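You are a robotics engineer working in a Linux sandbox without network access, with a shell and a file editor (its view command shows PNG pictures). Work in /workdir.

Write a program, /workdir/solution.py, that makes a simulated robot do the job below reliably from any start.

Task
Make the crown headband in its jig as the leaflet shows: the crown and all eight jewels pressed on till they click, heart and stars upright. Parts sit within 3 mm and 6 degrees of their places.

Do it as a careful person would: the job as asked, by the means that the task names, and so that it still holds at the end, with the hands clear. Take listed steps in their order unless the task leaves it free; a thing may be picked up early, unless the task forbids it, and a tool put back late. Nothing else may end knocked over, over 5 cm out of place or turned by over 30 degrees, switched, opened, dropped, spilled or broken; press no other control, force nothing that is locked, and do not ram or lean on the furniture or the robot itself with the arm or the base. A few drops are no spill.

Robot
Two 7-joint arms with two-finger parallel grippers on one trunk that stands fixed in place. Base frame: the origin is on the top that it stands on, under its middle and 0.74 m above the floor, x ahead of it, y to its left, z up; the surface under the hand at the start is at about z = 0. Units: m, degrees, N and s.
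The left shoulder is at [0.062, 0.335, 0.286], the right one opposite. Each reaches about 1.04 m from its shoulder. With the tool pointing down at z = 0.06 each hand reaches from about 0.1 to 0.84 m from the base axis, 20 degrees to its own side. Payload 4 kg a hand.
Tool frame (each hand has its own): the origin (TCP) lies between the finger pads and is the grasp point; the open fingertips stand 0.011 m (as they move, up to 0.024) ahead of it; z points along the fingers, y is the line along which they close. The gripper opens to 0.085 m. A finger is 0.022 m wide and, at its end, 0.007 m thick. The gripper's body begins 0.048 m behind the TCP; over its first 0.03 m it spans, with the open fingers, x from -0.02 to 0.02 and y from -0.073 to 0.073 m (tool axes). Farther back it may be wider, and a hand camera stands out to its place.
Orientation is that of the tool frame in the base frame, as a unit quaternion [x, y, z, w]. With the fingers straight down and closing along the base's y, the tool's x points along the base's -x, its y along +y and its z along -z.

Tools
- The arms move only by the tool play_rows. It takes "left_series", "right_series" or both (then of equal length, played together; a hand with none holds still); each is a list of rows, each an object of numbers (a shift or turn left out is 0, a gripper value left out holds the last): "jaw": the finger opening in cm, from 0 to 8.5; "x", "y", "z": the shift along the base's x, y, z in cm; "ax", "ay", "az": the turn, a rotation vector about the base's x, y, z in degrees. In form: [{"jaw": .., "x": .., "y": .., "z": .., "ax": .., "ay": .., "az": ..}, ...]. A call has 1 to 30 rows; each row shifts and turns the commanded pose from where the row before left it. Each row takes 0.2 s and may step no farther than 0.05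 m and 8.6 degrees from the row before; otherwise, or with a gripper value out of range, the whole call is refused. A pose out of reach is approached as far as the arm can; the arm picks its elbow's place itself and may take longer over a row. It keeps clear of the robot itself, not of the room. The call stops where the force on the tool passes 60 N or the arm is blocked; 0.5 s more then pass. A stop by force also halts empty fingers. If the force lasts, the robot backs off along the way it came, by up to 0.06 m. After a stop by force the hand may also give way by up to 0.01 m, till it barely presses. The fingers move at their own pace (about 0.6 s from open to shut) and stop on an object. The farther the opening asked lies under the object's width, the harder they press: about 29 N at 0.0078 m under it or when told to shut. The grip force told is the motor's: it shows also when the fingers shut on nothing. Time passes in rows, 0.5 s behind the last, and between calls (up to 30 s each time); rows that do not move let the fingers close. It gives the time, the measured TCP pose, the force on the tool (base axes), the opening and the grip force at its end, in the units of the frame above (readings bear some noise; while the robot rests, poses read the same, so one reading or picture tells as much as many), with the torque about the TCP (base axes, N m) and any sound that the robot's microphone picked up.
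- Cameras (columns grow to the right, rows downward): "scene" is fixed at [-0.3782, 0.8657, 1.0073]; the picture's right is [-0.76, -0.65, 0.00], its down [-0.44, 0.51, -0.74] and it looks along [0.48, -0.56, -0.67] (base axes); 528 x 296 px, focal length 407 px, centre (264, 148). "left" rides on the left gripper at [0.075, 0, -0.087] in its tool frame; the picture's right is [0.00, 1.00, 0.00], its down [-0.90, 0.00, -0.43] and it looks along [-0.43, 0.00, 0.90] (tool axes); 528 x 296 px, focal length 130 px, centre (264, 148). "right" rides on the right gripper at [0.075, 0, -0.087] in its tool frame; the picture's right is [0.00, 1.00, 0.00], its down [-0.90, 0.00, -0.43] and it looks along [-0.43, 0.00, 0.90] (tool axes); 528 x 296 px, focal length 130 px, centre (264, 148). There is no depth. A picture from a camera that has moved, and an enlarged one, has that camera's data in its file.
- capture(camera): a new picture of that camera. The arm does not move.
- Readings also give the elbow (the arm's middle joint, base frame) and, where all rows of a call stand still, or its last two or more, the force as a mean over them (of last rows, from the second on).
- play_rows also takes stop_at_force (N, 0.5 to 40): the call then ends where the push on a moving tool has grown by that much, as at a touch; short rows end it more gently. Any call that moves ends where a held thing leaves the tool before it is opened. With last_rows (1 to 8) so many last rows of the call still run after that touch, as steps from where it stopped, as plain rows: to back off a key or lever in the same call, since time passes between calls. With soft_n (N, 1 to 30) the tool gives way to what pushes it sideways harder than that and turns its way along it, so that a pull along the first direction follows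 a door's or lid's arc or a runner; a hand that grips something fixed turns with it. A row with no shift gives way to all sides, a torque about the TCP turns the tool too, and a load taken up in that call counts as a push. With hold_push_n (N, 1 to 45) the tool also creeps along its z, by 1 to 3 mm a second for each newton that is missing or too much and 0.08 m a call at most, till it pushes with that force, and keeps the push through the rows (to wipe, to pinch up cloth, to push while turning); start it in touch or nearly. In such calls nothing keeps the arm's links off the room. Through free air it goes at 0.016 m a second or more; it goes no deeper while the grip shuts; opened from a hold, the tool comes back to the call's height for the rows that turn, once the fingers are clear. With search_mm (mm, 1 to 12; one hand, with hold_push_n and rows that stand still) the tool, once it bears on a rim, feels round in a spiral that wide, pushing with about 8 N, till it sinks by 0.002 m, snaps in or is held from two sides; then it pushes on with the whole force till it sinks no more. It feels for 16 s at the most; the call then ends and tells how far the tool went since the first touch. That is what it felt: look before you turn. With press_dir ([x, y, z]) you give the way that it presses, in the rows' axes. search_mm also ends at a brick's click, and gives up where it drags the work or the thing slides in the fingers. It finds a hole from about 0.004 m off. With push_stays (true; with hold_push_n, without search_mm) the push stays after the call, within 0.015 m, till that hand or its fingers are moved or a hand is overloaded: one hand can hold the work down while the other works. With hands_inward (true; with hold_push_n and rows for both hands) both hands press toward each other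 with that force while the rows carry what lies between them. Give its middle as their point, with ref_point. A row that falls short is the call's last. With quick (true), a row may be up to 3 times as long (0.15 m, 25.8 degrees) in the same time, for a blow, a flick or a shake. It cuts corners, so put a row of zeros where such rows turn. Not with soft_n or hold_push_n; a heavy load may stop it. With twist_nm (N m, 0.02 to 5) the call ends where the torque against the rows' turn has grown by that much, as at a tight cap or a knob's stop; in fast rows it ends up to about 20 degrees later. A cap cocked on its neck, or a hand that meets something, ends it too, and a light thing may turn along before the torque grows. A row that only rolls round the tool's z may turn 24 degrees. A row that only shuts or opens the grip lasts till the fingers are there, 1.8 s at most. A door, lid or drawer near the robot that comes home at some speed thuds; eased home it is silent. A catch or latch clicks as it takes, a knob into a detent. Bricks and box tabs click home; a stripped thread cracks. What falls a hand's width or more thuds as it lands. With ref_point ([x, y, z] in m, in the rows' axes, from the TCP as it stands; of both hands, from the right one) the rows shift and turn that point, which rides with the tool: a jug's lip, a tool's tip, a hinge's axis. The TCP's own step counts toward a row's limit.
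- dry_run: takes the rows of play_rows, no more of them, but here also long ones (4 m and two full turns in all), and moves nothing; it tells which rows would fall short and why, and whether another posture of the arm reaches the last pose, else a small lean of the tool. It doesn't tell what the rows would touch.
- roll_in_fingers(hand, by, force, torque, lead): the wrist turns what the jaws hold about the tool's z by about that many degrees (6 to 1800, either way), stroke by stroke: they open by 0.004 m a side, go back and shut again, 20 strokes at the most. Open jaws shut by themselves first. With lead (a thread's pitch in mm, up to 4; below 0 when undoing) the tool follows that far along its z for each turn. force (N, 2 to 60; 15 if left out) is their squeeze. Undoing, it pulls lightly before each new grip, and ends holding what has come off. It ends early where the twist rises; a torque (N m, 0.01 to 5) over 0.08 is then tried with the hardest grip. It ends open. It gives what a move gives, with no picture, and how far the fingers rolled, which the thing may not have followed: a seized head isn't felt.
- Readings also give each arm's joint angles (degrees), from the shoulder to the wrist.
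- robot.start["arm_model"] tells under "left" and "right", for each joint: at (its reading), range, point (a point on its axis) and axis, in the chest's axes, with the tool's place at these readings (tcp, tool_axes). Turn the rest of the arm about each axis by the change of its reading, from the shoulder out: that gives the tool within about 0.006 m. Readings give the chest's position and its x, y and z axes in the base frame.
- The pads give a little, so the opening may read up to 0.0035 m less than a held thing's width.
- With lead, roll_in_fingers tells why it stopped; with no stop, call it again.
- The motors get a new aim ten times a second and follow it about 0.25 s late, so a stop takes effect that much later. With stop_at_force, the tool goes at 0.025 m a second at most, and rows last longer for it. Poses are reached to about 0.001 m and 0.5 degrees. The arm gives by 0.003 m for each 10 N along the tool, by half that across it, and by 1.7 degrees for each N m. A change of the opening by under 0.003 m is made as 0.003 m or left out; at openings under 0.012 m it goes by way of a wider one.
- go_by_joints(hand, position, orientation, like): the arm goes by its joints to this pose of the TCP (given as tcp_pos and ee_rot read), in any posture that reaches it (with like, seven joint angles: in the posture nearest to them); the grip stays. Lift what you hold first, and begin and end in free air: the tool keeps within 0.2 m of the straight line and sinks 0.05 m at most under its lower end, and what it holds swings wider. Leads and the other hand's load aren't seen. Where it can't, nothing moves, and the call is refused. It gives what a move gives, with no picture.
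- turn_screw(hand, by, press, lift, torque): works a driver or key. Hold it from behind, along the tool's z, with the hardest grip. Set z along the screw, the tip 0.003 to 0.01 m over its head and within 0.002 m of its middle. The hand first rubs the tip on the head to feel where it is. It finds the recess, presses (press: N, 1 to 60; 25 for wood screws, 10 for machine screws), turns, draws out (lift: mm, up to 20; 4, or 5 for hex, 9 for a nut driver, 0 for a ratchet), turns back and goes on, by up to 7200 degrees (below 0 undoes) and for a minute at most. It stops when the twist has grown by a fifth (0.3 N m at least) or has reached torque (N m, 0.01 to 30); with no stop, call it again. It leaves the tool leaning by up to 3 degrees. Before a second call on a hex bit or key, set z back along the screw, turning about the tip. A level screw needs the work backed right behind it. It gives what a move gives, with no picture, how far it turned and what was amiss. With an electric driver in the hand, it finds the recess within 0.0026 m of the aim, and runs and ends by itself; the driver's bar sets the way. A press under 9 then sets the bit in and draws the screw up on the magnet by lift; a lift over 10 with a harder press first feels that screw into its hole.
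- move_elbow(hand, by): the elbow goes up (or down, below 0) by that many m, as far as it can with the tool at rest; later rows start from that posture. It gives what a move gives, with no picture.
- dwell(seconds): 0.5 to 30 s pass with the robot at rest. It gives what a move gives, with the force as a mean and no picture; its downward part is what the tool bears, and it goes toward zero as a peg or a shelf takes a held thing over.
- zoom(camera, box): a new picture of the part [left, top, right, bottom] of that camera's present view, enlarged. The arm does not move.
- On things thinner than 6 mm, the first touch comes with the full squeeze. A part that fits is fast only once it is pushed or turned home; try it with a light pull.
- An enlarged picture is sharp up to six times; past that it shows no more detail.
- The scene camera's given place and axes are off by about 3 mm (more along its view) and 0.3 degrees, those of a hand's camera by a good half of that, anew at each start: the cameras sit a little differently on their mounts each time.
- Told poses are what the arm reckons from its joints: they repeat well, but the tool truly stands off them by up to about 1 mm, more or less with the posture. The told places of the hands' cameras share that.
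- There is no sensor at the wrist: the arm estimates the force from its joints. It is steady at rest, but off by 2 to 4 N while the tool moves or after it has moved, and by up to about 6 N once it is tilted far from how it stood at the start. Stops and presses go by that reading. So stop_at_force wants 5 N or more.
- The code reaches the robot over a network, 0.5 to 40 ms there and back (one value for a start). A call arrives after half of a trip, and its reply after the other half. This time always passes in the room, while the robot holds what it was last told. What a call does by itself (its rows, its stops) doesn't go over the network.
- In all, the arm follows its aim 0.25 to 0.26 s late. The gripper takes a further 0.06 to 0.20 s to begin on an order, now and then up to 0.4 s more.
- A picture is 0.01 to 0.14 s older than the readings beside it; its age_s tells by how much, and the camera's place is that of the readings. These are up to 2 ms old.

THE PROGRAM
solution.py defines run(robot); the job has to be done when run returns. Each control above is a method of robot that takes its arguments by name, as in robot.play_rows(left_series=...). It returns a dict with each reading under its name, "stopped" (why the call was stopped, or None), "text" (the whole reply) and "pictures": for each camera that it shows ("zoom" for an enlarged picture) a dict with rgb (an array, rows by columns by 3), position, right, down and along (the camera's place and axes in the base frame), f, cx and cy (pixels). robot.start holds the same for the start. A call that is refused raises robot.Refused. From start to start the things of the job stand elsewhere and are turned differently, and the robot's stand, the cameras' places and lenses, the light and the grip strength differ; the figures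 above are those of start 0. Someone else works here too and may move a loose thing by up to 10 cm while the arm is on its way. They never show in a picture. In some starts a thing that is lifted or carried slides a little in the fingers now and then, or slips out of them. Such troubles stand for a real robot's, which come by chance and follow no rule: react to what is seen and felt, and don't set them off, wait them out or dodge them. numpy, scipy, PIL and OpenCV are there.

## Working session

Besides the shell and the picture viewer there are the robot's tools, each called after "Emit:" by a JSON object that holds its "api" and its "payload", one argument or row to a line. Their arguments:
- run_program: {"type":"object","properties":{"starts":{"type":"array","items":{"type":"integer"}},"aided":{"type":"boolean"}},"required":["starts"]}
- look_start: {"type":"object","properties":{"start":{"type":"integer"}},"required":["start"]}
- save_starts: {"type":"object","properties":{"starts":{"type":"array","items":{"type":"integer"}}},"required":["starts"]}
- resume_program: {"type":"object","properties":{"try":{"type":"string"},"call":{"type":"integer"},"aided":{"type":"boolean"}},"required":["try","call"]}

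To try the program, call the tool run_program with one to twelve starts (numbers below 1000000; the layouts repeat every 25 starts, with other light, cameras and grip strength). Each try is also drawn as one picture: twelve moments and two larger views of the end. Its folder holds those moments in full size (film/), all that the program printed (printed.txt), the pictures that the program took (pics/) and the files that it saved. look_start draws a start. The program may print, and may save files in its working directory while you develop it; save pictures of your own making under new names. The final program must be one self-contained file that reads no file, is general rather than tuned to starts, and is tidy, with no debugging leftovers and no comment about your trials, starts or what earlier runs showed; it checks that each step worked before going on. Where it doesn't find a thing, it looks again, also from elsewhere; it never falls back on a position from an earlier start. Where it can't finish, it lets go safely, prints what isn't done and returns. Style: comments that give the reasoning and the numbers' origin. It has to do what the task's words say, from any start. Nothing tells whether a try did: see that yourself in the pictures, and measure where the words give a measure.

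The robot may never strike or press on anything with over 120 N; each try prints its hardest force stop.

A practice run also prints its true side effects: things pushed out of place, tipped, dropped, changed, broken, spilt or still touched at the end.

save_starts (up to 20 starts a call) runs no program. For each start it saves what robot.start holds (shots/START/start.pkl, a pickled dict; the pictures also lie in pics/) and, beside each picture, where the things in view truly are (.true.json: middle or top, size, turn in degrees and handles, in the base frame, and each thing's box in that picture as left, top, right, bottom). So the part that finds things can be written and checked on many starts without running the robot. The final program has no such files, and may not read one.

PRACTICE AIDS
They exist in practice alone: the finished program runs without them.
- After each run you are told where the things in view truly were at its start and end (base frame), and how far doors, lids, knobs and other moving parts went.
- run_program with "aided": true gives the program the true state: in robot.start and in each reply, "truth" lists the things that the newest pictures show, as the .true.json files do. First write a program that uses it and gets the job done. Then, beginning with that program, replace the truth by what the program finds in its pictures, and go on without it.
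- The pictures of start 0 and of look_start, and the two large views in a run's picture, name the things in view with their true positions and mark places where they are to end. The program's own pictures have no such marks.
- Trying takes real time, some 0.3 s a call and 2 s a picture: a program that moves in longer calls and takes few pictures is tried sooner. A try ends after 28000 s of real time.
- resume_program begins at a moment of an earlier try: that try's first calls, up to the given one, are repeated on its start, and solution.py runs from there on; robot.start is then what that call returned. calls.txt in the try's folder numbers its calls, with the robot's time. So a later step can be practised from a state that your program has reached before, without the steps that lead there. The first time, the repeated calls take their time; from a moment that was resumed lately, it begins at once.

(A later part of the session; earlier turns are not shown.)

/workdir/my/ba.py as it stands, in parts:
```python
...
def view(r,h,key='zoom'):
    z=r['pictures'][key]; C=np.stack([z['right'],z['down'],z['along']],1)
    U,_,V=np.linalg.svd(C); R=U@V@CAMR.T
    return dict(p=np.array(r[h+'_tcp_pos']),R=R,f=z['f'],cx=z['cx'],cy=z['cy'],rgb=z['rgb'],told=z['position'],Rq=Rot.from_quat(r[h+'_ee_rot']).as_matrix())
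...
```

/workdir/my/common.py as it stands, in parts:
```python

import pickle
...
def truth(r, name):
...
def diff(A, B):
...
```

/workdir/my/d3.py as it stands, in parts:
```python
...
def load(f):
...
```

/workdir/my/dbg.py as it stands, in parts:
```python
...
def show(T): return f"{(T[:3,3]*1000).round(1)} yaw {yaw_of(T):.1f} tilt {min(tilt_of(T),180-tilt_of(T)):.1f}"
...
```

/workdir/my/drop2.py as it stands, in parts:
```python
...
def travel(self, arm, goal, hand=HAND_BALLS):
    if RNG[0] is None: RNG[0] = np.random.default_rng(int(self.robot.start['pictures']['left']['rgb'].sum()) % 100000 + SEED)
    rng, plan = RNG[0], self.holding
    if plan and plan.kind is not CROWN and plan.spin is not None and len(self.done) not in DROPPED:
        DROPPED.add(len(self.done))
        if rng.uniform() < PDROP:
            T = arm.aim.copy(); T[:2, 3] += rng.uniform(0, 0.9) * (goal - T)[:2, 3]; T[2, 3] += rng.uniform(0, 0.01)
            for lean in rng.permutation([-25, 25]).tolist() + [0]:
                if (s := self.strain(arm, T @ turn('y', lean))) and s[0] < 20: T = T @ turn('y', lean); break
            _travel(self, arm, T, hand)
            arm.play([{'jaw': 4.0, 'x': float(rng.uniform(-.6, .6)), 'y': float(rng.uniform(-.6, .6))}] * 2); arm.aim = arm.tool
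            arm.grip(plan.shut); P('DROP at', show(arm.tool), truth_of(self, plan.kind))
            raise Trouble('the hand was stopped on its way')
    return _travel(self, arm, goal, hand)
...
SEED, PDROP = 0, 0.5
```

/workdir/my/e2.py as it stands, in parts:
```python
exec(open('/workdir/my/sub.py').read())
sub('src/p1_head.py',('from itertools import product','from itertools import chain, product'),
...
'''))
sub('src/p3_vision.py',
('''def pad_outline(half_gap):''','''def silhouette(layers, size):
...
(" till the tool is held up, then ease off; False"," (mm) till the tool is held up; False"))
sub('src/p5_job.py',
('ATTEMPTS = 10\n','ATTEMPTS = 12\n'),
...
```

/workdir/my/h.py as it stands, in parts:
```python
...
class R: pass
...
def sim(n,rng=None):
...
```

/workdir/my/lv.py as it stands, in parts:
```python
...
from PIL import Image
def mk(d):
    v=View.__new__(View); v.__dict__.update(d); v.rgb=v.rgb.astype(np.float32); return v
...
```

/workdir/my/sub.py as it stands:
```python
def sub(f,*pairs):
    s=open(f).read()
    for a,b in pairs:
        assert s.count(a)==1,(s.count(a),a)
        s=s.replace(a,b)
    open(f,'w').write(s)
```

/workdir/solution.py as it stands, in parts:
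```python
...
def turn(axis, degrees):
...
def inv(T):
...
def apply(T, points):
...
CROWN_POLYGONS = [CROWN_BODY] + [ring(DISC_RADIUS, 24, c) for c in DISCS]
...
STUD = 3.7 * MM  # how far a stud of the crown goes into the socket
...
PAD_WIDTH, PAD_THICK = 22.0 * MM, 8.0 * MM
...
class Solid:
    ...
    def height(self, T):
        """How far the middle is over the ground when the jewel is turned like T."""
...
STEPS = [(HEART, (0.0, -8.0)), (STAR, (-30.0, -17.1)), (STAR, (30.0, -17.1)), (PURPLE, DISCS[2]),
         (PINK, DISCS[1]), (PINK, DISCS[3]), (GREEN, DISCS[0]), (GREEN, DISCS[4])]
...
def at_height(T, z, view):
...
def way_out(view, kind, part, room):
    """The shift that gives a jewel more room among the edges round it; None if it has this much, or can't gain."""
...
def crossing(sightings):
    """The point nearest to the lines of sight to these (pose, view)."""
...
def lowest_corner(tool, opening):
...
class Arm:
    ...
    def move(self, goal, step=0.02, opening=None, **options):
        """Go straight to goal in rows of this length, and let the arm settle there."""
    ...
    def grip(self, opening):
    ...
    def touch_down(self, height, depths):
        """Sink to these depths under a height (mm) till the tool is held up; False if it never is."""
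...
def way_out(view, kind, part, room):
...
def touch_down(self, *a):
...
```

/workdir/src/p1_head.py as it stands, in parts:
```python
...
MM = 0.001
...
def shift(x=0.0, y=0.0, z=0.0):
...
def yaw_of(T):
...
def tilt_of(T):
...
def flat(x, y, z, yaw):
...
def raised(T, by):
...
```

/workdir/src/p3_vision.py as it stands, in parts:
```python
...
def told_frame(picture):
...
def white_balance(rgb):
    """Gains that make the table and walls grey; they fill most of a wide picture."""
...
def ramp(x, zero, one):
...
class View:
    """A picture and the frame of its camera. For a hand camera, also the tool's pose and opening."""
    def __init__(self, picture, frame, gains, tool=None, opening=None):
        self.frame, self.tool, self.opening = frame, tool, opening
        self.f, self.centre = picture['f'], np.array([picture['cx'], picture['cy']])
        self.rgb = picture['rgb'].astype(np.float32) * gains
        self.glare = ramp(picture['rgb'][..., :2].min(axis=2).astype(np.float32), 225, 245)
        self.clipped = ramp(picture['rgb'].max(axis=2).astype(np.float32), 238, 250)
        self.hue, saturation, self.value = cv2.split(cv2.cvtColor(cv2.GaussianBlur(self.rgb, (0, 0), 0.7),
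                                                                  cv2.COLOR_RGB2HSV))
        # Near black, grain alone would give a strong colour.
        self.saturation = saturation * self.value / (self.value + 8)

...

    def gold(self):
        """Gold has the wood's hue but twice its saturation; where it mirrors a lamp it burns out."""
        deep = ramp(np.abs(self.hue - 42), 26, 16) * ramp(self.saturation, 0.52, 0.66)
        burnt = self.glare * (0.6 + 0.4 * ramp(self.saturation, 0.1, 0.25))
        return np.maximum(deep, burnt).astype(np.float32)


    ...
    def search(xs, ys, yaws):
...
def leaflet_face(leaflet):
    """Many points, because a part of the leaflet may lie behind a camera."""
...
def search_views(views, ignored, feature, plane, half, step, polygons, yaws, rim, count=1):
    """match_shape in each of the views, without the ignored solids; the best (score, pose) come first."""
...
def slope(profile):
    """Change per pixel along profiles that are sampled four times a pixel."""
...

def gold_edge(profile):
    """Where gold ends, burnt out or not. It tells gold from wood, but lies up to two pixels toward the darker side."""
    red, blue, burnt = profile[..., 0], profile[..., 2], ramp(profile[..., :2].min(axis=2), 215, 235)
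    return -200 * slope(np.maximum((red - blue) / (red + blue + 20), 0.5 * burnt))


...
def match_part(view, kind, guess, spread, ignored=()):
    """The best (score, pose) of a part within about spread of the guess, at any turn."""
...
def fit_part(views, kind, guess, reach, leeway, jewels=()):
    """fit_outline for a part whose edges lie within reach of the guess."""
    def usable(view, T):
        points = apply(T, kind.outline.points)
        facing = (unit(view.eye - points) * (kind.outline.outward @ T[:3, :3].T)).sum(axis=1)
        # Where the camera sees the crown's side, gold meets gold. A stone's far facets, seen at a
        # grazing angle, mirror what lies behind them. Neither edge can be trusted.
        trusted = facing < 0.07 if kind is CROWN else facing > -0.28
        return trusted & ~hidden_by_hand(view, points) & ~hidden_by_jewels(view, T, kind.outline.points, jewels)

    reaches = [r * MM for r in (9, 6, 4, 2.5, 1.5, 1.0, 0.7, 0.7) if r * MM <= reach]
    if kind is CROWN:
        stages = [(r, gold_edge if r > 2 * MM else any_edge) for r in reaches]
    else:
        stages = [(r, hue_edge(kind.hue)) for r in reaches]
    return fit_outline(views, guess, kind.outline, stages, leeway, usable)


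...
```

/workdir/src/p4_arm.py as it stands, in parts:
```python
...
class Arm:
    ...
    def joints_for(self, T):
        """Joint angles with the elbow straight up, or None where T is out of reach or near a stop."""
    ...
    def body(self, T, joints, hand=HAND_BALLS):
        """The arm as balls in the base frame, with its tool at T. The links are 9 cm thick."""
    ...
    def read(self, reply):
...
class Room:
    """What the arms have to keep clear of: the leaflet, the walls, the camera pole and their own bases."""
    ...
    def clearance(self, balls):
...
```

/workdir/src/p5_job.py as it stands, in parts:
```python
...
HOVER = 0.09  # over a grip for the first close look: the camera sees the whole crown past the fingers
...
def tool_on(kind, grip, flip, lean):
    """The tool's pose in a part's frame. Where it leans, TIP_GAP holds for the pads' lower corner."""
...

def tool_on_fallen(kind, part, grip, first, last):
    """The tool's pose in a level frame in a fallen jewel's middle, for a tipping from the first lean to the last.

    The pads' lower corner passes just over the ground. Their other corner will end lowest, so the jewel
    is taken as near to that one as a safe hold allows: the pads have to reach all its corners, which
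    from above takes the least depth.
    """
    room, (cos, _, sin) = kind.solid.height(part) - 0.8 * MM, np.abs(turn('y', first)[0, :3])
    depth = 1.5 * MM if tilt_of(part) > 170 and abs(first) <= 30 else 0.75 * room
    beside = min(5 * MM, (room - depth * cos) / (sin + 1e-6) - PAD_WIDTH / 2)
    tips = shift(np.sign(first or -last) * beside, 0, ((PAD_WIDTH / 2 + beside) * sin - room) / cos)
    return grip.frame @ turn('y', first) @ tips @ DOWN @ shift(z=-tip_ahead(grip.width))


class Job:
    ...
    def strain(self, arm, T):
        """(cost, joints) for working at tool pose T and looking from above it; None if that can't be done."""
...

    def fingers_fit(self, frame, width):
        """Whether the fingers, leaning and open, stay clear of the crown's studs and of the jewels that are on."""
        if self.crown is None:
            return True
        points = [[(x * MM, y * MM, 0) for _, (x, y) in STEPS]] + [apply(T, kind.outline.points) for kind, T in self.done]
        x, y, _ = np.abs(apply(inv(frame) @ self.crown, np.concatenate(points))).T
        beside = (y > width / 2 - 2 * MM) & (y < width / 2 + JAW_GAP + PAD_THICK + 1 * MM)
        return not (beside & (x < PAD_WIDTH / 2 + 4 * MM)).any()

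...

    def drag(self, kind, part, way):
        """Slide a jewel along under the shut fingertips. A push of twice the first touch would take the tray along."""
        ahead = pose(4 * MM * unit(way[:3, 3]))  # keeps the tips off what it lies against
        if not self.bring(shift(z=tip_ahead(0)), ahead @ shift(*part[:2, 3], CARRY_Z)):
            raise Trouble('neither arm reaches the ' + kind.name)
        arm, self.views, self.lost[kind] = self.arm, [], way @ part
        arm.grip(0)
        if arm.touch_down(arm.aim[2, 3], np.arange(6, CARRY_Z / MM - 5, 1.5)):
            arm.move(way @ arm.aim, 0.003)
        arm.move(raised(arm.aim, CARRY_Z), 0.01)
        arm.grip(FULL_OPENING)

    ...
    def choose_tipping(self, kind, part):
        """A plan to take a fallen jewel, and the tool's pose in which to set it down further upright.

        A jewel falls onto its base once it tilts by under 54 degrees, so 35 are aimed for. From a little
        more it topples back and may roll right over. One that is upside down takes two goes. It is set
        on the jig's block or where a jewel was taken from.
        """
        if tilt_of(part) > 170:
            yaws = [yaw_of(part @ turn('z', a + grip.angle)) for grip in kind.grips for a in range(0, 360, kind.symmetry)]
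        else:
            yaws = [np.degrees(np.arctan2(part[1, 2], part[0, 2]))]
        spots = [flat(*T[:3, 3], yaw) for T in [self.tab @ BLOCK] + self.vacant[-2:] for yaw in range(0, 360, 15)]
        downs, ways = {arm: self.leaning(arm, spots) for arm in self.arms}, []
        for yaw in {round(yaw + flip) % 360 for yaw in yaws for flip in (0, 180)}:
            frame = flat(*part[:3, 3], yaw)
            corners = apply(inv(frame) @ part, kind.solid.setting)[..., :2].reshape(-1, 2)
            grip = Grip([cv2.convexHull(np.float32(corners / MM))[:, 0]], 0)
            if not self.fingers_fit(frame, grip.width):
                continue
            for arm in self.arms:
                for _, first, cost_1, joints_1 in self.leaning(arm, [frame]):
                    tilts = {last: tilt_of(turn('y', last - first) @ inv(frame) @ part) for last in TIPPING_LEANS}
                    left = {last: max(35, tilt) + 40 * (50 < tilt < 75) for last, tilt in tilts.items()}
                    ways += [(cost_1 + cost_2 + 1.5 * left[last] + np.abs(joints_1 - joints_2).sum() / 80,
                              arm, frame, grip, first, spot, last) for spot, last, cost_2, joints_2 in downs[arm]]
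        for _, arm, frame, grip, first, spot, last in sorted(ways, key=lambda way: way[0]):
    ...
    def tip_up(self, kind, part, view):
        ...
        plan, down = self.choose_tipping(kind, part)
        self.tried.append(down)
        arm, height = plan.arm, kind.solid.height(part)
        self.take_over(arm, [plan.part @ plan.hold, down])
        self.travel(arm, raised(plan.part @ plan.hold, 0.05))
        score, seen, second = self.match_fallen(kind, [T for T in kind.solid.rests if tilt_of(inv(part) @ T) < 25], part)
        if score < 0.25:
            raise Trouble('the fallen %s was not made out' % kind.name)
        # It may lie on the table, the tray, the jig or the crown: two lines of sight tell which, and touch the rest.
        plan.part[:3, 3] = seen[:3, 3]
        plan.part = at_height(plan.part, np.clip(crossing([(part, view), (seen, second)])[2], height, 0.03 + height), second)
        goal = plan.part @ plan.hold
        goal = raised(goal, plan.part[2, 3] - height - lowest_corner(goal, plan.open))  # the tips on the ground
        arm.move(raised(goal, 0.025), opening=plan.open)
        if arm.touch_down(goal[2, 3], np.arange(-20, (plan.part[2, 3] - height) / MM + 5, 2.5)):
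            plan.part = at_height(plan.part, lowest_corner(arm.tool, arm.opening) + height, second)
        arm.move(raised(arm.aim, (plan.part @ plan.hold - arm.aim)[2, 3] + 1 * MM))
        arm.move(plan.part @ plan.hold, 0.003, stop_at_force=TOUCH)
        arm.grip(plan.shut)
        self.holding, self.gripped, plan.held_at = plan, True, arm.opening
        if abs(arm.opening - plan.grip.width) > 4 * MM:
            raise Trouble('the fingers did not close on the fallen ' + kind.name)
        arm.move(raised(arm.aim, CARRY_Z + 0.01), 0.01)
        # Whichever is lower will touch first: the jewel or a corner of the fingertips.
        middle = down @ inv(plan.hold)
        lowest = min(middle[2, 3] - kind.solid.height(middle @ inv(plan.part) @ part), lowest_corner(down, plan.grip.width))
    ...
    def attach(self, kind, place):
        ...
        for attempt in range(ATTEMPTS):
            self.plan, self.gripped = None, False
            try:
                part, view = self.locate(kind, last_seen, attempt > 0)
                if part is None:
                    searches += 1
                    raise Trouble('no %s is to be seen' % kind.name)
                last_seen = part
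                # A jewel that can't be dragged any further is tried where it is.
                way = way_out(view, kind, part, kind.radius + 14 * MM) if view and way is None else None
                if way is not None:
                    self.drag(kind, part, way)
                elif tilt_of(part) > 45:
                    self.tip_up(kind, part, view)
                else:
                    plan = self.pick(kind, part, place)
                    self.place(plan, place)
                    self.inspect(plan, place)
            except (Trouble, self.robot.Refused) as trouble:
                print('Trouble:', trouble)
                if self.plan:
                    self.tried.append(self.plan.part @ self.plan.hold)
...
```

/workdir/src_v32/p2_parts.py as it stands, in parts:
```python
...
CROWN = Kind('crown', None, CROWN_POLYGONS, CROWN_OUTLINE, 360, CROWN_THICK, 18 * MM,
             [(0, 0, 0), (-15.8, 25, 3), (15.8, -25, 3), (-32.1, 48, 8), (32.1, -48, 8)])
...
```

View /workdir/pics/b.png

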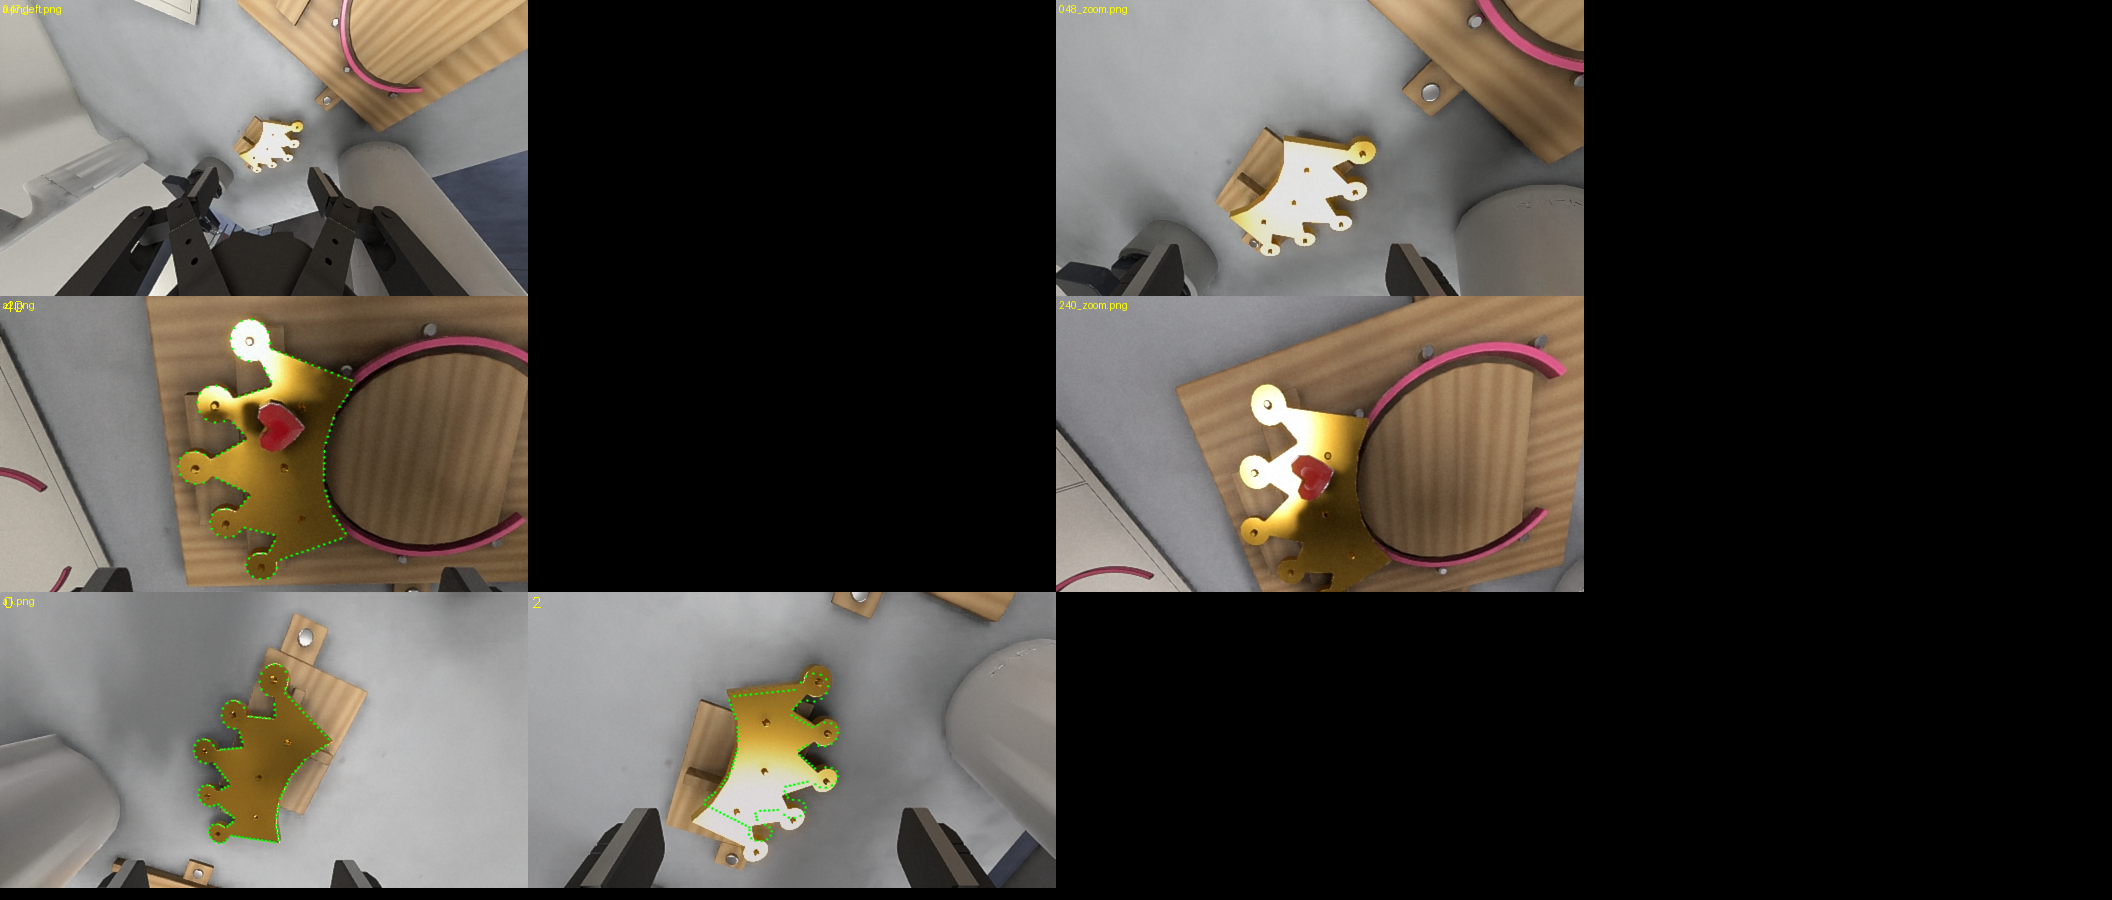

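```bash
cd /workdir && python3 - <<'E'
import glob,numpy as np
from PIL import Image
import cv2
rows=[]
for d in sorted(glob.glob('runs/0[23][0349]_*')+glob.glob('runs/033*')):
  for side in ('left','right'):
    fs=sorted(glob.glob(d+f'/pics/*_{side}.png'))[:14]
    tops=[];tab=[]
    for f in fs:
        im=cv2.GaussianBlur(np.array(Image.open(f).convert('RGB')).astype(np.float32),(0,0),1)
        tops.append(np.percentile(im.reshape(-1,3),99.97,axis=0))
        p=im.reshape(-1,3); g=p[(np.ptp(p,axis=1)<25)&(p.max(axis=1)>80)][:,:2].min(axis=1); tab.append(np.percentile(g,[50,90]))
    if fs: rows.append((np.max(tops,axis=0)[:2].min(),d.split('/')[1],side,np.max(tops,axis=0).round(),np.max(tab,axis=0).round()))
rows=sorted({r[1:3]:r for r in rows}.values(),key=lambda r:r[0])
for r in rows[:28]+rows[-3:]: print(*r[1:])
print(len(rows)); print(sorted((r[4][1],r[3][0]) for r in rows)[-8:])
im=np.array(Image.open('runs/033_start130/pics/048_zoom.png').convert('RGB')); print(im[195:205,240:250].mean(axis=(0,1)), im[100:110,100:110].mean(axis=(0,1)), im[250:260,280:290].mean(axis=(0,1)))
E
```

```text
024_start124 left [212. 172. 142.] [77. 89.]
023_start114 left [207. 191. 172.] [128. 149.]
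024_start124 right [235. 199. 179.] [122. 144.]
020_start109 left [202. 205. 183.] [123. 148.]
023_start114 right [244. 207. 196.] [136. 149.]
023_start109 left [215. 214. 193.] [127. 154.]
020_start105 right [229. 214. 208.] [144. 189.]
020_start105 left [230. 216. 202.] [146. 169.]
024_start118 right [229. 222. 197.] [154. 176.]
024_start125 left [228. 223. 207.] [145. 169.]
033_start135 left [224. 225. 226.] [146. 172.]
023_start117 left [245. 226. 203.] [157. 186.]
020_start111 left [241. 227. 205.] [157. 174.]
033_start137 right [255. 228. 199.] [142. 164.]
024_start121 left [230. 234. 219.] [165. 192.]
030_start20 left [240. 230. 226.] [152. 185.]
024_start126 right [246. 230. 218.] [151. 182.]
023_start105 right [246. 230. 208.] [144. 189.]
024_start122 right [254. 232. 218.] [145. 182.]
033_start131 right [255. 233. 206.] [109. 126.]
020_start103 right [246. 233. 209.] [163. 178.]
024_start105 right [252. 233. 208.] [144. 189.]
023_start117 right [245. 233. 207.] [144. 168.]
020_start108 right [245. 235. 230.] [152. 171.]
023_start120 left [255. 235. 210.] [156. 183.]
023_start116 left [243. 236. 219.] [170. 186.]
024_start119 left [254. 236. 187.] [137. 157.]
023_start119 left [254. 236. 187.] [137. 157.]
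030_start1 right [255. 255. 255.] [170. 221.]
024_start121 right [255. 255. 255.] [254. 255.]
023_start121 right [255. 255. 255.] [254. 255.]
116
[(np.float64(235.0), np.float32(255.0)), (np.float64(238.0), np.float32(255.0)), (np.float64(246.0), np.float32(255.0)), (np.float64(249.0), np.float32(255.0)), (np.float64(254.0), np.float32(255.0)), (np.float64(255.0), np.float32(255.0)), (np.float64(255.0), np.float32(255.0)), (np.float64(255.0), np.float32(255.0))]
[227.58 226.35 224.65] [168.27 171.23 171.86] [128.82 129.44 128.43]
```

```bash
cd /workdir && cat > my/g3.py <<'E'
exec(open('/workdir/my/lv.py').read())
import glob
def mkv(d):
    v=View(dict(rgb=d['rgb'],f=d['f'],cx=d['centre'][0],cy=d['centre'][1]),d['frame'],np.ones(3,np.float32),d['tool'],d['opening']); return v
def new(profile):
    red, blue = profile[..., 0], profile[..., 2]
    burnt = ramp(profile[..., :2].min(axis=2), W-20, W)
    return -200 * slope(np.maximum((red - blue) / (red + blue + 20), 0.5 * burnt))
gold_edge=new
res=[];ms=[]
runs=sorted(glob.glob('/workdir/runs/02[0349]_*/fits.pkl')+glob.glob('/workdir/runs/03*/fits.pkl'))[int(sys.argv[1])::2]
for f in runs:
    F=pickle.load(open(f,'rb')); n=0
    for i,g in enumerate(F):
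        if g[1]=='crown' and g[4]>0.003:
            sight=len(g[2])==1 and g[4]>.008
            n+=not sight
            if n>4: break
            vs=[mkv(v) for v in g[2]]; out=[]; m=[]
            light=g[2][-1]['rgb'][...,:2].min(axis=2).astype(np.float32)
            for W in (235,np.clip(1.25*np.percentile(light,75),195,245),np.clip(1.35*np.median(light),195,245),np.clip(1.2*np.percentile(light,80),195,245)):
                T,q=fit_part(vs,CROWN,g[3],g[4],g[5]); out.append(q)
                if sight:
                    vs[0].glare=ramp(light,W-20,W) if W!=235 else vs[0].glare; m.append(match_part(vs[0],CROWN,g[3],.01)[0])
            res.append(out)
            if sight: ms.append(m)
            if np.ptp(out)>0.1 or (m and np.ptp(m)>.1): print(f.split('/')[-2],i,g[0],np.round(out,2),np.round(m,2),round(W),flush=True)
print(len(res),np.mean(res,axis=0).round(3),(np.array(res)<.5).sum(axis=0),np.mean(ms,axis=0).round(3),np.min(ms,axis=0).round(2))
E
export OMP_NUM_THREADS=1; (python3 my/g3.py 0 > /tmp/g0 & python3 my/g3.py 1 > /tmp/g1; wait); cat /tmp/g0 /tmp/g1
```

```text
020_start100 0 sight [0.9 0.9 0.9 0.9] [0.49 0.52 0.61 0.59] 239
023_start105 1 sight [0.97 0.97 0.97 0.97] [0.45 0.65 0.65 0.65] 195
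024_start126 0 sight [0.97 0.97 0.97 0.97] [0.63 0.78 0.78 0.78] 195
024_start126 1 sight [0.97 0.97 0.97 0.97] [0.63 0.78 0.78 0.78] 195
033_start130 2 sight [0.26 0.98 0.98 0.98] [0.34 0.59 0.6  0.6 ] 199
033_start130 3 sight [0.19 0.98 0.98 0.98] [0.34 0.59 0.6  0.6 ] 199
033_start130 14 sight [0.92 0.92 0.92 0.92] [0.62 0.71 0.73 0.73] 211
033_start130 15 sight [0.92 0.92 0.92 0.92] [0.62 0.71 0.73 0.73] 211
033_start132 0 sight [0.95 0.95 0.95 0.95] [0.67 0.77 0.77 0.77] 195
033_start132 1 sight [0.95 0.95 0.95 0.95] [0.67 0.77 0.77 0.77] 195
208 [0.89 0.9  0.9  0.9 ] [2 0 0 0] [0.76 0.79 0.79 0.79] [0.34 0.52 0.6  0.59]
020_start107 0 sight [0.98 0.98 0.98 0.98] [0.51 0.73 0.73 0.73] 195
024_start125 0 sight [0.96 0.96 0.96 0.96] [0.61 0.77 0.77 0.77] 204
024_start125 1 sight [0.96 0.96 0.96 0.96] [0.61 0.77 0.77 0.77] 204
197 [0.91 0.91 0.91 0.91] [0 0 0 0] [0.75 0.77 0.77 0.77] [0.43 0.43 0.43 0.43]
```

```bash
cd /workdir && cat > /tmp/e.py <<'E'
exec(open('/workdir/my/sub.py').read())
sub('src/p3_vision.py',('''        self.glare = ramp(picture['rgb'][..., :2].min(axis=2).astype(np.float32), 225, 245)
''','''        # A camera with a low gain burns out well under 255, but always 1.2 times or more over the table's grey.
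        self.white = np.clip(1.2 * np.percentile(self.rgb[..., :2].min(axis=2), 80), 195, 240)
'''),
('''    def gold(self):
        """Gold has the wood's hue but twice its saturation; where it mirrors a lamp it burns out."""
        deep = ramp(np.abs(self.hue - 42), 26, 16) * ramp(self.saturation, 0.52, 0.66)
        burnt = self.glare * (0.6 + 0.4 * ramp(self.saturation, 0.1, 0.25))
        return np.maximum(deep, burnt).astype(np.float32)
''','''    def glare(self, rgb):
        return ramp(rgb[..., :2].min(axis=-1), self.white - 20, self.white)

    def gold(self):
        """Gold has the wood's hue but twice its saturation; where it mirrors a lamp it burns out."""
        deep = ramp(np.abs(self.hue - 42), 26, 16) * ramp(self.saturation, 0.52, 0.66)
        burnt = self.glare(self.rgb) * (0.6 + 0.4 * ramp(self.saturation, 0.1, 0.25))
        return np.maximum(deep, burnt).astype(np.float32)
'''),
('''def gold_edge(profile):
    """Where gold ends, burnt out or not. It tells gold from wood, but lies up to two pixels toward the darker side."""
    red, blue, burnt = profile[..., 0], profile[..., 2], ramp(profile[..., :2].min(axis=2), 215, 235)
    return -200 * slope(np.maximum((red - blue) / (red + blue + 20), 0.5 * burnt))
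''','''def gold_edge(view):
    """Where gold ends, burnt out or not. It tells gold from wood, but lies up to two pixels toward the darker side."""
    def strength(profile):
        red, blue = profile[..., 0], profile[..., 2]
        return -200 * slope(np.maximum((red - blue) / (red + blue + 20), 0.5 * view.glare(profile)))
    return strength
'''),
('(r, gold_edge if r > 2 * MM else any_edge)','(r, gold_edge(views[-1]) if r > 2 * MM else any_edge)'))
E
python3 /tmp/e.py; sed -i 's/^def mk(d):/def mk(d):\n    return View(dict(rgb=d["rgb"],f=d["f"],cx=d["centre"][0],cy=d["centre"][1]),d["frame"],np.ones(3,np.float32),d["tool"],d["opening"])\ndef mk0(d):/' my/lv.py
cat > my/g4.py <<'E'
exec(open('/workdir/my/lv.py').read())
import glob,json,re,os
out=[]
for d in sorted({x.split('start')[1]:x for x in sorted(glob.glob('/workdir/runs/0[23][0-9]_start*')) if os.path.exists(x+'/pics/011_zoom.png') and os.path.exists(x+'/pics/008_left.png') and os.path.exists(x+'/log.txt')}.values())[int(sys.argv[1])::2]:
    L=open(d+'/log.txt').read(); m=re.search(r'leaflet \[(.*?)\] yaw (\S+) .*?tab \[(.*?)\] yaw (\S+)',L); c=re.search(r'== crown t=\S+ \[(.*?)\]',L)
    if not(m and c): continue
    leaf=flat(*np.array(m[1].split(),float)*MM,float(m[2])); tab=np.array(m[3].split(),float)*MM; cr=np.array(c[1].split(),float)*MM
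    vs=[]
    for f,g in (('008_left',0),('009_right',1),('010_zoom',0),('011_zoom',1)):
        p=json.load(open(f'{d}/pics/{f}.json')); p['rgb']=np.array(Image.open(f'{d}/pics/{f}.png').convert('RGB'))
        gains=white_balance(p['rgb']) if len(vs)<2 else vs[g].g
        v=View(p,told_frame(p),gains); v.g=gains; v.raw=p['rgb']; vs.append(v)
    res=[]
    for old in (1,0):
        for v in vs:
            if old: v.glare=lambda rgb,v=v: ramp(v.raw[...,:2].min(axis=2).astype(np.float32),225,245)
            else: del v.glare
        fd=search_views(vs,[leaflet_face(leaf)],View.gold,shift(*tab[:2],.018),.55,4*MM,CROWN.polygons,np.arange(0,360,10),10*MM,2)
        t=[s for s,T in fd if np.linalg.norm((T[:3,3]-cr)[:2])<.03]; fl=[s for s,T in fd if np.linalg.norm((T[:3,3]-cr)[:2])>.06]
        res+=[max(t,default=0),max(fl,default=0)]
    out.append(res)
    if abs(res[0]-res[2])>.04 or res[3]>.35 or res[2]<.55: print(d[-12:],np.round(res,2),[round(v.white) for v in vs])
print(len(out),np.mean(out,axis=0).round(2),np.min(out,axis=0).round(2),np.max(out,axis=0).round(2))
E
export OMP_NUM_THREADS=1; (python3 my/g4.py 0 > /tmp/g0 & python3 my/g4.py 1 > /tmp/g1; wait); cat /tmp/g0 /tmp/g1
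```

```text
033_start137 [0.72 0.   0.79 0.  ] [195, 195, 195, 195]
26 [0.74 0.01 0.75 0.02] [0.64 0.   0.64 0.  ] [0.81 0.13 0.82 0.18]
/032_start12 [0.74 0.   0.82 0.  ] [195, 204, 218, 200]
033_start132 [0.71 0.   0.78 0.  ] [195, 208, 195, 195]
25 [0.73 0.01 0.74 0.  ] [0.65 0.   0.65 0.  ] [0.81 0.12 0.82 0.12]
```

```bash
cd /workdir && cat > my/h5.py <<'E'
exec(open('/workdir/my/h.py').read().split("def sim(")[0])
STAT={}
r=R(); r.start=pickle.load(open(f'/workdir/shots/5/start.pkl','rb')); j=Job(r)
j.tab=flat(.2866,-.2776,.02,-45); j.leaflet=flat(.4421,-.2436,0,-42); j.room=Room(j.tab,j.leaflet,j.arms)
F=pickle.load(open('/workdir/runs/033_start130/fits.pkl','rb')); part=F[0][6]
a=j.arms[0]; sh=j.arms[1].shoulder
for gi,g in enumerate(CROWN.grips):
  for flip in (0,180):
    for lean in (-21,-15,-9,-3,0,3,9,15,21):
        T=part@tool_on(CROWN,g,flip,lean); s=j.strain(a,T)
        if not s: continue
        out=[]
        for h in (0,HOVER):
            X=raised(T,h); b=a.body(X,a.joints_for(X)); d=np.linalg.norm(b[:,:2]-sh[:2],axis=1)-b[:,3]-.05; k=d.argmin()
            out.append(f'{d[k]*1000:.0f}@{k-10}z{b[k,2]:.2f} room {j.room.clearance(b)*1000:.0f}')
        print(gi,flip,lean,show(T) if 0 else (round(yaw_of(T)),round(180-tilt_of(T))),round(s[0]+abs(lean)+g.cost),out)
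E
python3 my/h5.py
```

```text
2 0 -21 (-21, 29) 50 ['-2@6z0.24 room -2', '-2@6z0.33 room -2']
2 180 21 (159, 29) 50 ['-2@6z0.24 room -2', '-2@6z0.33 room -2']
4 0 -21 (-6, 24) 32 ['23@3z0.07 room 23', '23@3z0.16 room 23']
4 0 -15 (-8, 21) 36 ['11@6z0.26 room 11', '11@6z0.35 room 11']
4 180 15 (172, 21) 36 ['11@6z0.26 room 11', '11@6z0.35 room 11']
4 180 21 (174, 24) 38 ['15@8z0.15 room 15', '15@8z0.24 room 15']
```

```bash
cd /workdir && for f in $(grep -l "held thing left\|slipped in the fingers" runs/0[012]*/log.txt runs/033*/log.txt | grep -v "02[5-9]_"); do echo "$f: $(grep -B12 'held thing left\|slipped in the fingers' $f | grep '^==\|held thing left\|slipped\|picked' | cut -c1-100 | tr '\n' '|')"; done | cut -c1-330
```

```text
runs/020_start106/log.txt: == red heart t=87.1 [ 220.  -151.6   12.3] yaw -36.0 tilt 0.0|  picked w 21.6/21.1 grip 43.7|   !! swing 118.7 [0.2183, 0.0905, 0.0804] ['stopped (left hand): the held thing left the tool; the |
runs/023_start118/log.txt: == red heart t=94.1 [ 388.1 -453.5   12.3] yaw -36.0 tilt 0.0|  picked w 21.6/21.1 grip 27.7|   !! swing 108.2 [0.305, -0.2806, 0.0805] ['stopped (right hand): the held thing left the tool; the|
runs/023_start121/log.txt: == crown t=8.9 [ 132. -205.   18.] yaw -150.0 tilt 0.0|  picked w 73.2/74.6 grip 22.0|   !! place 50.0 ['stopped in row 3 (left hand): the held thing left the tool; the commanded pose is| TROUBLE place Trouble('the crown has slipped in the fingers, or out of them') t=50.0|
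runs/033_start132/log.txt:   picked w 21.7/21.1 grip 43.7|   !! swing 118.2 [0.3041, -0.2794, 0.0807] ['stopped (right hand): the held thing left the tool; th|
```

```bash
cd /workdir && grep -l "left the tool" runs/*/*.txt | tr '\n' ' '; echo; for r in 020_start106 023_start118; do grep -A40 "left the tool" runs/$r/log.txt | grep "^==\|left the\|TROUBLE" | cut -c1-140 | head -5; done; for f in runs/02[0-4]_*/printed.txt; do n=$(grep -c Trouble $f); [ $n -gt 0 ] && echo "$f $(grep Trouble $f | uniq -c | head -3 | cut -c1-70 | tr -s ' ' | tr '\n' '|') $(tail -1 $f | cut -c1-20)"; done
```

```text
runs/020_start106/log.txt runs/023_start118/log.txt runs/023_start121/log.txt runs/026_start16/log.txt runs/026_start23/log.txt runs/028_start1/log.txt runs/029_start23/log.txt runs/030_start1/log.txt runs/030_start20/log.txt runs/030_start5/log.txt runs/033_start132/log.txt 
   !! swing 118.7 [0.2183, 0.0905, 0.0804] ['stopped (left hand): the held thing left the tool; the commanded pose is now the measured one']
 TROUBLE place Trouble('the hand was stopped on its way') t=119.4
== red heart t=129.0 [234.  100.4  12.3] yaw -72.0 tilt 0.0
== blue star t=165.1 [242.  -83.6  12.3] yaw 36.0 tilt 0.0
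   !! swing 108.2 [0.305, -0.2806, 0.0805] ['stopped (right hand): the held thing left the tool; the commanded pose is now the measured one'
 TROUBLE place Trouble('the hand was stopped on its way') t=108.9
== red heart t=118.3 [ 312.1 -261.5   12.3] yaw -36.0 tilt 0.0
 TROUBLE pick Trouble('the red heart has moved') t=136.0
== red heart t=152.6 [ 330.1 -279.5   12.3] yaw -36.0 tilt 0.0
runs/020_start101/printed.txt  1 Trouble: the red heart has moved| The crown and all ei
runs/020_start105/printed.txt  8 Trouble: it found no way there; nothing moved| Not done: crown, red
runs/020_start106/printed.txt  1 Trouble: the hand was stopped on its way| The crown and all ei
runs/020_start109/printed.txt  1 Trouble: the crown did not click| The crown and all ei
runs/023_start105/printed.txt  1 Trouble: the crown is no longer where it was seen| 1 Trouble: no clear way for the left arm| 1 Trouble: the crown is no longer where it was seen| The crown and all ei
runs/023_start113/printed.txt  1 Trouble: the blue star has moved| The crown and all ei
runs/023_start114/printed.txt  1 Trouble: the blue star has moved| The crown and all ei
runs/023_start118/printed.txt  1 Trouble: the hand was stopped on its way| 6 Trouble: the red heart has moved| The crown and all ei
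runs/023_start119/printed.txt  1 Trouble: the green round jewel did not click| 7 Trouble: no green round jewel is to be seen| Not done: green roun
runs/023_start121/printed.txt  1 Trouble: the crown has slipped in the fingers, or out of them| 7 Trouble: the pink round jewel is no longer where it was seen| The crown and all ei
runs/024_start118/printed.txt  1 Trouble: the green round jewel did not click| 1 Trouble: something is in the way of the hand at the green roun| 1 Trouble: the green round jewel is no longer where it was seen| Not done: green roun
runs/024_start126/printed.txt  1 Trouble: something is in the way of the hand at the crown| 1 Trouble: the red heart has moved| The crown and all ei
```

```bash
cd /workdir && cat > /tmp/e.py <<'E'
exec(open('/workdir/my/sub.py').read())
sub('src/p5_job.py',
('''def tool_on_fallen(kind, part, grip, first, last):
    """The tool's pose in a level frame in a fallen jewel's middle, for a tipping from the first lean to the last.

    The pads' lower corner passes just over the ground. Their other corner will end lowest, so the jewel
    is taken as near to that one as a safe hold allows: the pads have to reach all its corners, which
    from above takes the least depth.
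    """
    room, (cos, _, sin) = kind.solid.height(part) - 0.8 * MM, np.abs(turn('y', first)[0, :3])
    depth = 1.5 * MM if tilt_of(part) > 170 and abs(first) <= 30 else 0.75 * room
    beside = min(5 * MM, (room - depth * cos) / (sin + 1e-6) - PAD_WIDTH / 2)
''','''def tool_on_fallen(part, grip, room, first, last):
    """The tool's pose in a level frame in a fallen jewel's middle, for a tipping from the first lean to the last.

    The pads' lower corner goes down to room under that middle. Their other corner will end lowest, so the
    jewel is taken as near to that one as a safe hold allows: the pads have to reach all its corners, which
    from above takes the least depth.
    """
    cos, _, sin = np.abs(turn('y', first)[0, :3])
    depth = 1.5 * MM if tilt_of(part) > 170 and abs(first) <= 30 else room - 0.25 * abs(room)
    beside = np.clip((room - depth * cos) / (sin + 1e-6) - PAD_WIDTH / 2, -7 * MM, 5 * MM)
'''),
('''    def fingers_fit(self, frame, width):
        """Whether the fingers, leaning and open, stay clear of the crown's studs and of the jewels that are on."""
        if self.crown is None:
            return True
        points = [[(x * MM, y * MM, 0) for _, (x, y) in STEPS]] + [apply(T, kind.outline.points) for kind, T in self.done]
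        x, y, _ = np.abs(apply(inv(frame) @ self.crown, np.concatenate(points))).T
''','''    def fingers_fit(self, frame, width, over_studs=False):
        """Whether the fingers, leaning and open, stay clear of the crown's studs and of the jewels that are on."""
        if self.crown is None:
            return True
        points = [(x * MM, y * MM, 0) for _, (x, y) in STEPS if not over_studs]
        points += [p for kind, T in self.done for p in apply(T, kind.outline.points[::2])]
        x, y, _ = np.abs(apply(inv(frame) @ self.crown, np.reshape(points, (-1, 3)))).T
'''),
('''    def drag(self, kind, part, way):
''','''    def on_crown(self, part):
        spot = tuple((inv(self.crown) @ part)[:2, 3] / MM)
        return any(cv2.pointPolygonTest(np.float32(corners), spot, False) > 0 for corners in CROWN_POLYGONS)

    def drag(self, kind, part, way):
'''),
('''        if tilt_of(part) > 170:
            yaws = [yaw_of(part @ turn('z', a + grip.angle)) for grip in kind.grips for a in range(0, 360, kind.symmetry)]
        else:
            yaws = [np.degrees(np.arctan2(part[1, 2], part[0, 2]))]
''','''        if 45 < tilt_of(part) < 170:
            yaws = [np.degrees(np.arctan2(part[1, 2], part[0, 2]))]
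        else:
            yaws = [yaw_of(part @ turn('z', a + grip.angle)) for grip in kind.grips for a in range(0, 360, kind.symmetry)]
        # On the crown the fingers stay over the studs: if they caught one, they would lift the band out of its jig.
        over_studs = self.on_crown(part)
        room = kind.solid.height(part) - (STUD + 1.3 * MM if over_studs else 0.8 * MM)
'''),
('if not self.fingers_fit(frame, grip.width):','if not self.fingers_fit(frame, grip.width, over_studs):'),
('tool_on_fallen(kind, part, grip, first, last)','tool_on_fallen(part, grip, room, first, last)'),
('''        # It may lie on the table, the tray, the jig or the crown: two lines of sight tell which, and touch the rest.
        plan.part[:3, 3] = seen[:3, 3]
        plan.part = at_height(plan.part, np.clip(crossing([(part, view), (seen, second)])[2], height, 0.03 + height), second)
        goal = plan.part @ plan.hold
        goal = raised(goal, plan.part[2, 3] - height - lowest_corner(goal, plan.open))  # the tips on the ground
        arm.move(raised(goal, 0.025), opening=plan.open)
        if arm.touch_down(goal[2, 3], np.arange(-20, (plan.part[2, 3] - height) / MM + 5, 2.5)):
            plan.part = at_height(plan.part, lowest_corner(arm.tool, arm.opening) + height, second)
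        arm.move(raised(arm.aim, (plan.part @ plan.hold - arm.aim)[2, 3] + 1 * MM))
''','''        # It may lie on the table, the tray or any step of the jig: two lines of sight tell which, and touch the rest.
        ground = np.clip(crossing([(part, view), (seen, second)])[2] - height, 0, 0.03)
        ground = self.crown[2, 3] if self.on_crown(part) else ground
        plan.part[:3, 3] = at_height(seen, ground + height, second)[:3, 3]
        goal = plan.part @ plan.hold
        goal = raised(goal, ground - lowest_corner(goal, plan.open))  # the tips on the ground
        arm.move(raised(goal, 0.025), opening=plan.open)
        if not self.on_crown(part) and arm.touch_down(goal[2, 3], np.arange(-20, ground / MM + 5, 2.5)):
            plan.part = at_height(plan.part, lowest_corner(arm.tool, arm.opening) + height, second)
        arm.move(raised(arm.aim, (plan.part @ plan.hold - arm.aim)[2, 3] + 1 * MM), 0.008)
'''),
('''                # A jewel that can't be dragged any further is tried where it is.
                way = way_out(view, kind, part, kind.radius + 14 * MM) if view and way is None else None
                if way is not None:
                    self.drag(kind, part, way)
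                elif tilt_of(part) > 45:
''','''                on_crown = bool(view) and self.on_crown(part)
                # A jewel that can't be dragged any further is tried where it is.
                way = way_out(view, kind, part, kind.radius + 14 * MM) if view and way is None and not on_crown else None
                if way is not None:
                    self.drag(kind, part, way)
                elif tilt_of(part) > 45 or on_crown:
'''))
s=open('my/drop2.py').read()
s=s.replace("if rng.uniform() < PDROP:","if rng.uniform() < PDROP or not self.done:").replace("rng.uniform(0, 0.9) * (goal","rng.uniform(0.93, 1.0) * (goal")
s=s.replace("""            for lean in rng.permutation([-25, 25]).tolist() + [0]:
                if (s := self.strain(arm, T @ turn('y', lean))) and s[0] < 20: T = T @ turn('y', lean); break
""","            T[:3, :3] = goal[:3, :3]\n").replace("rng.uniform(-.6, .6)","rng.uniform(-.4, .4)")
open('my/drop3.py','w').write(s)
E
python3 /tmp/e.py && ./build.sh my/drop3.py && tail -3 solution.py
```

```text
1817 solution.py
    KIND[0] = kind; return _att(self, kind, place)
Job.attach = attach
SEED, PDROP = 0, 0.5
```

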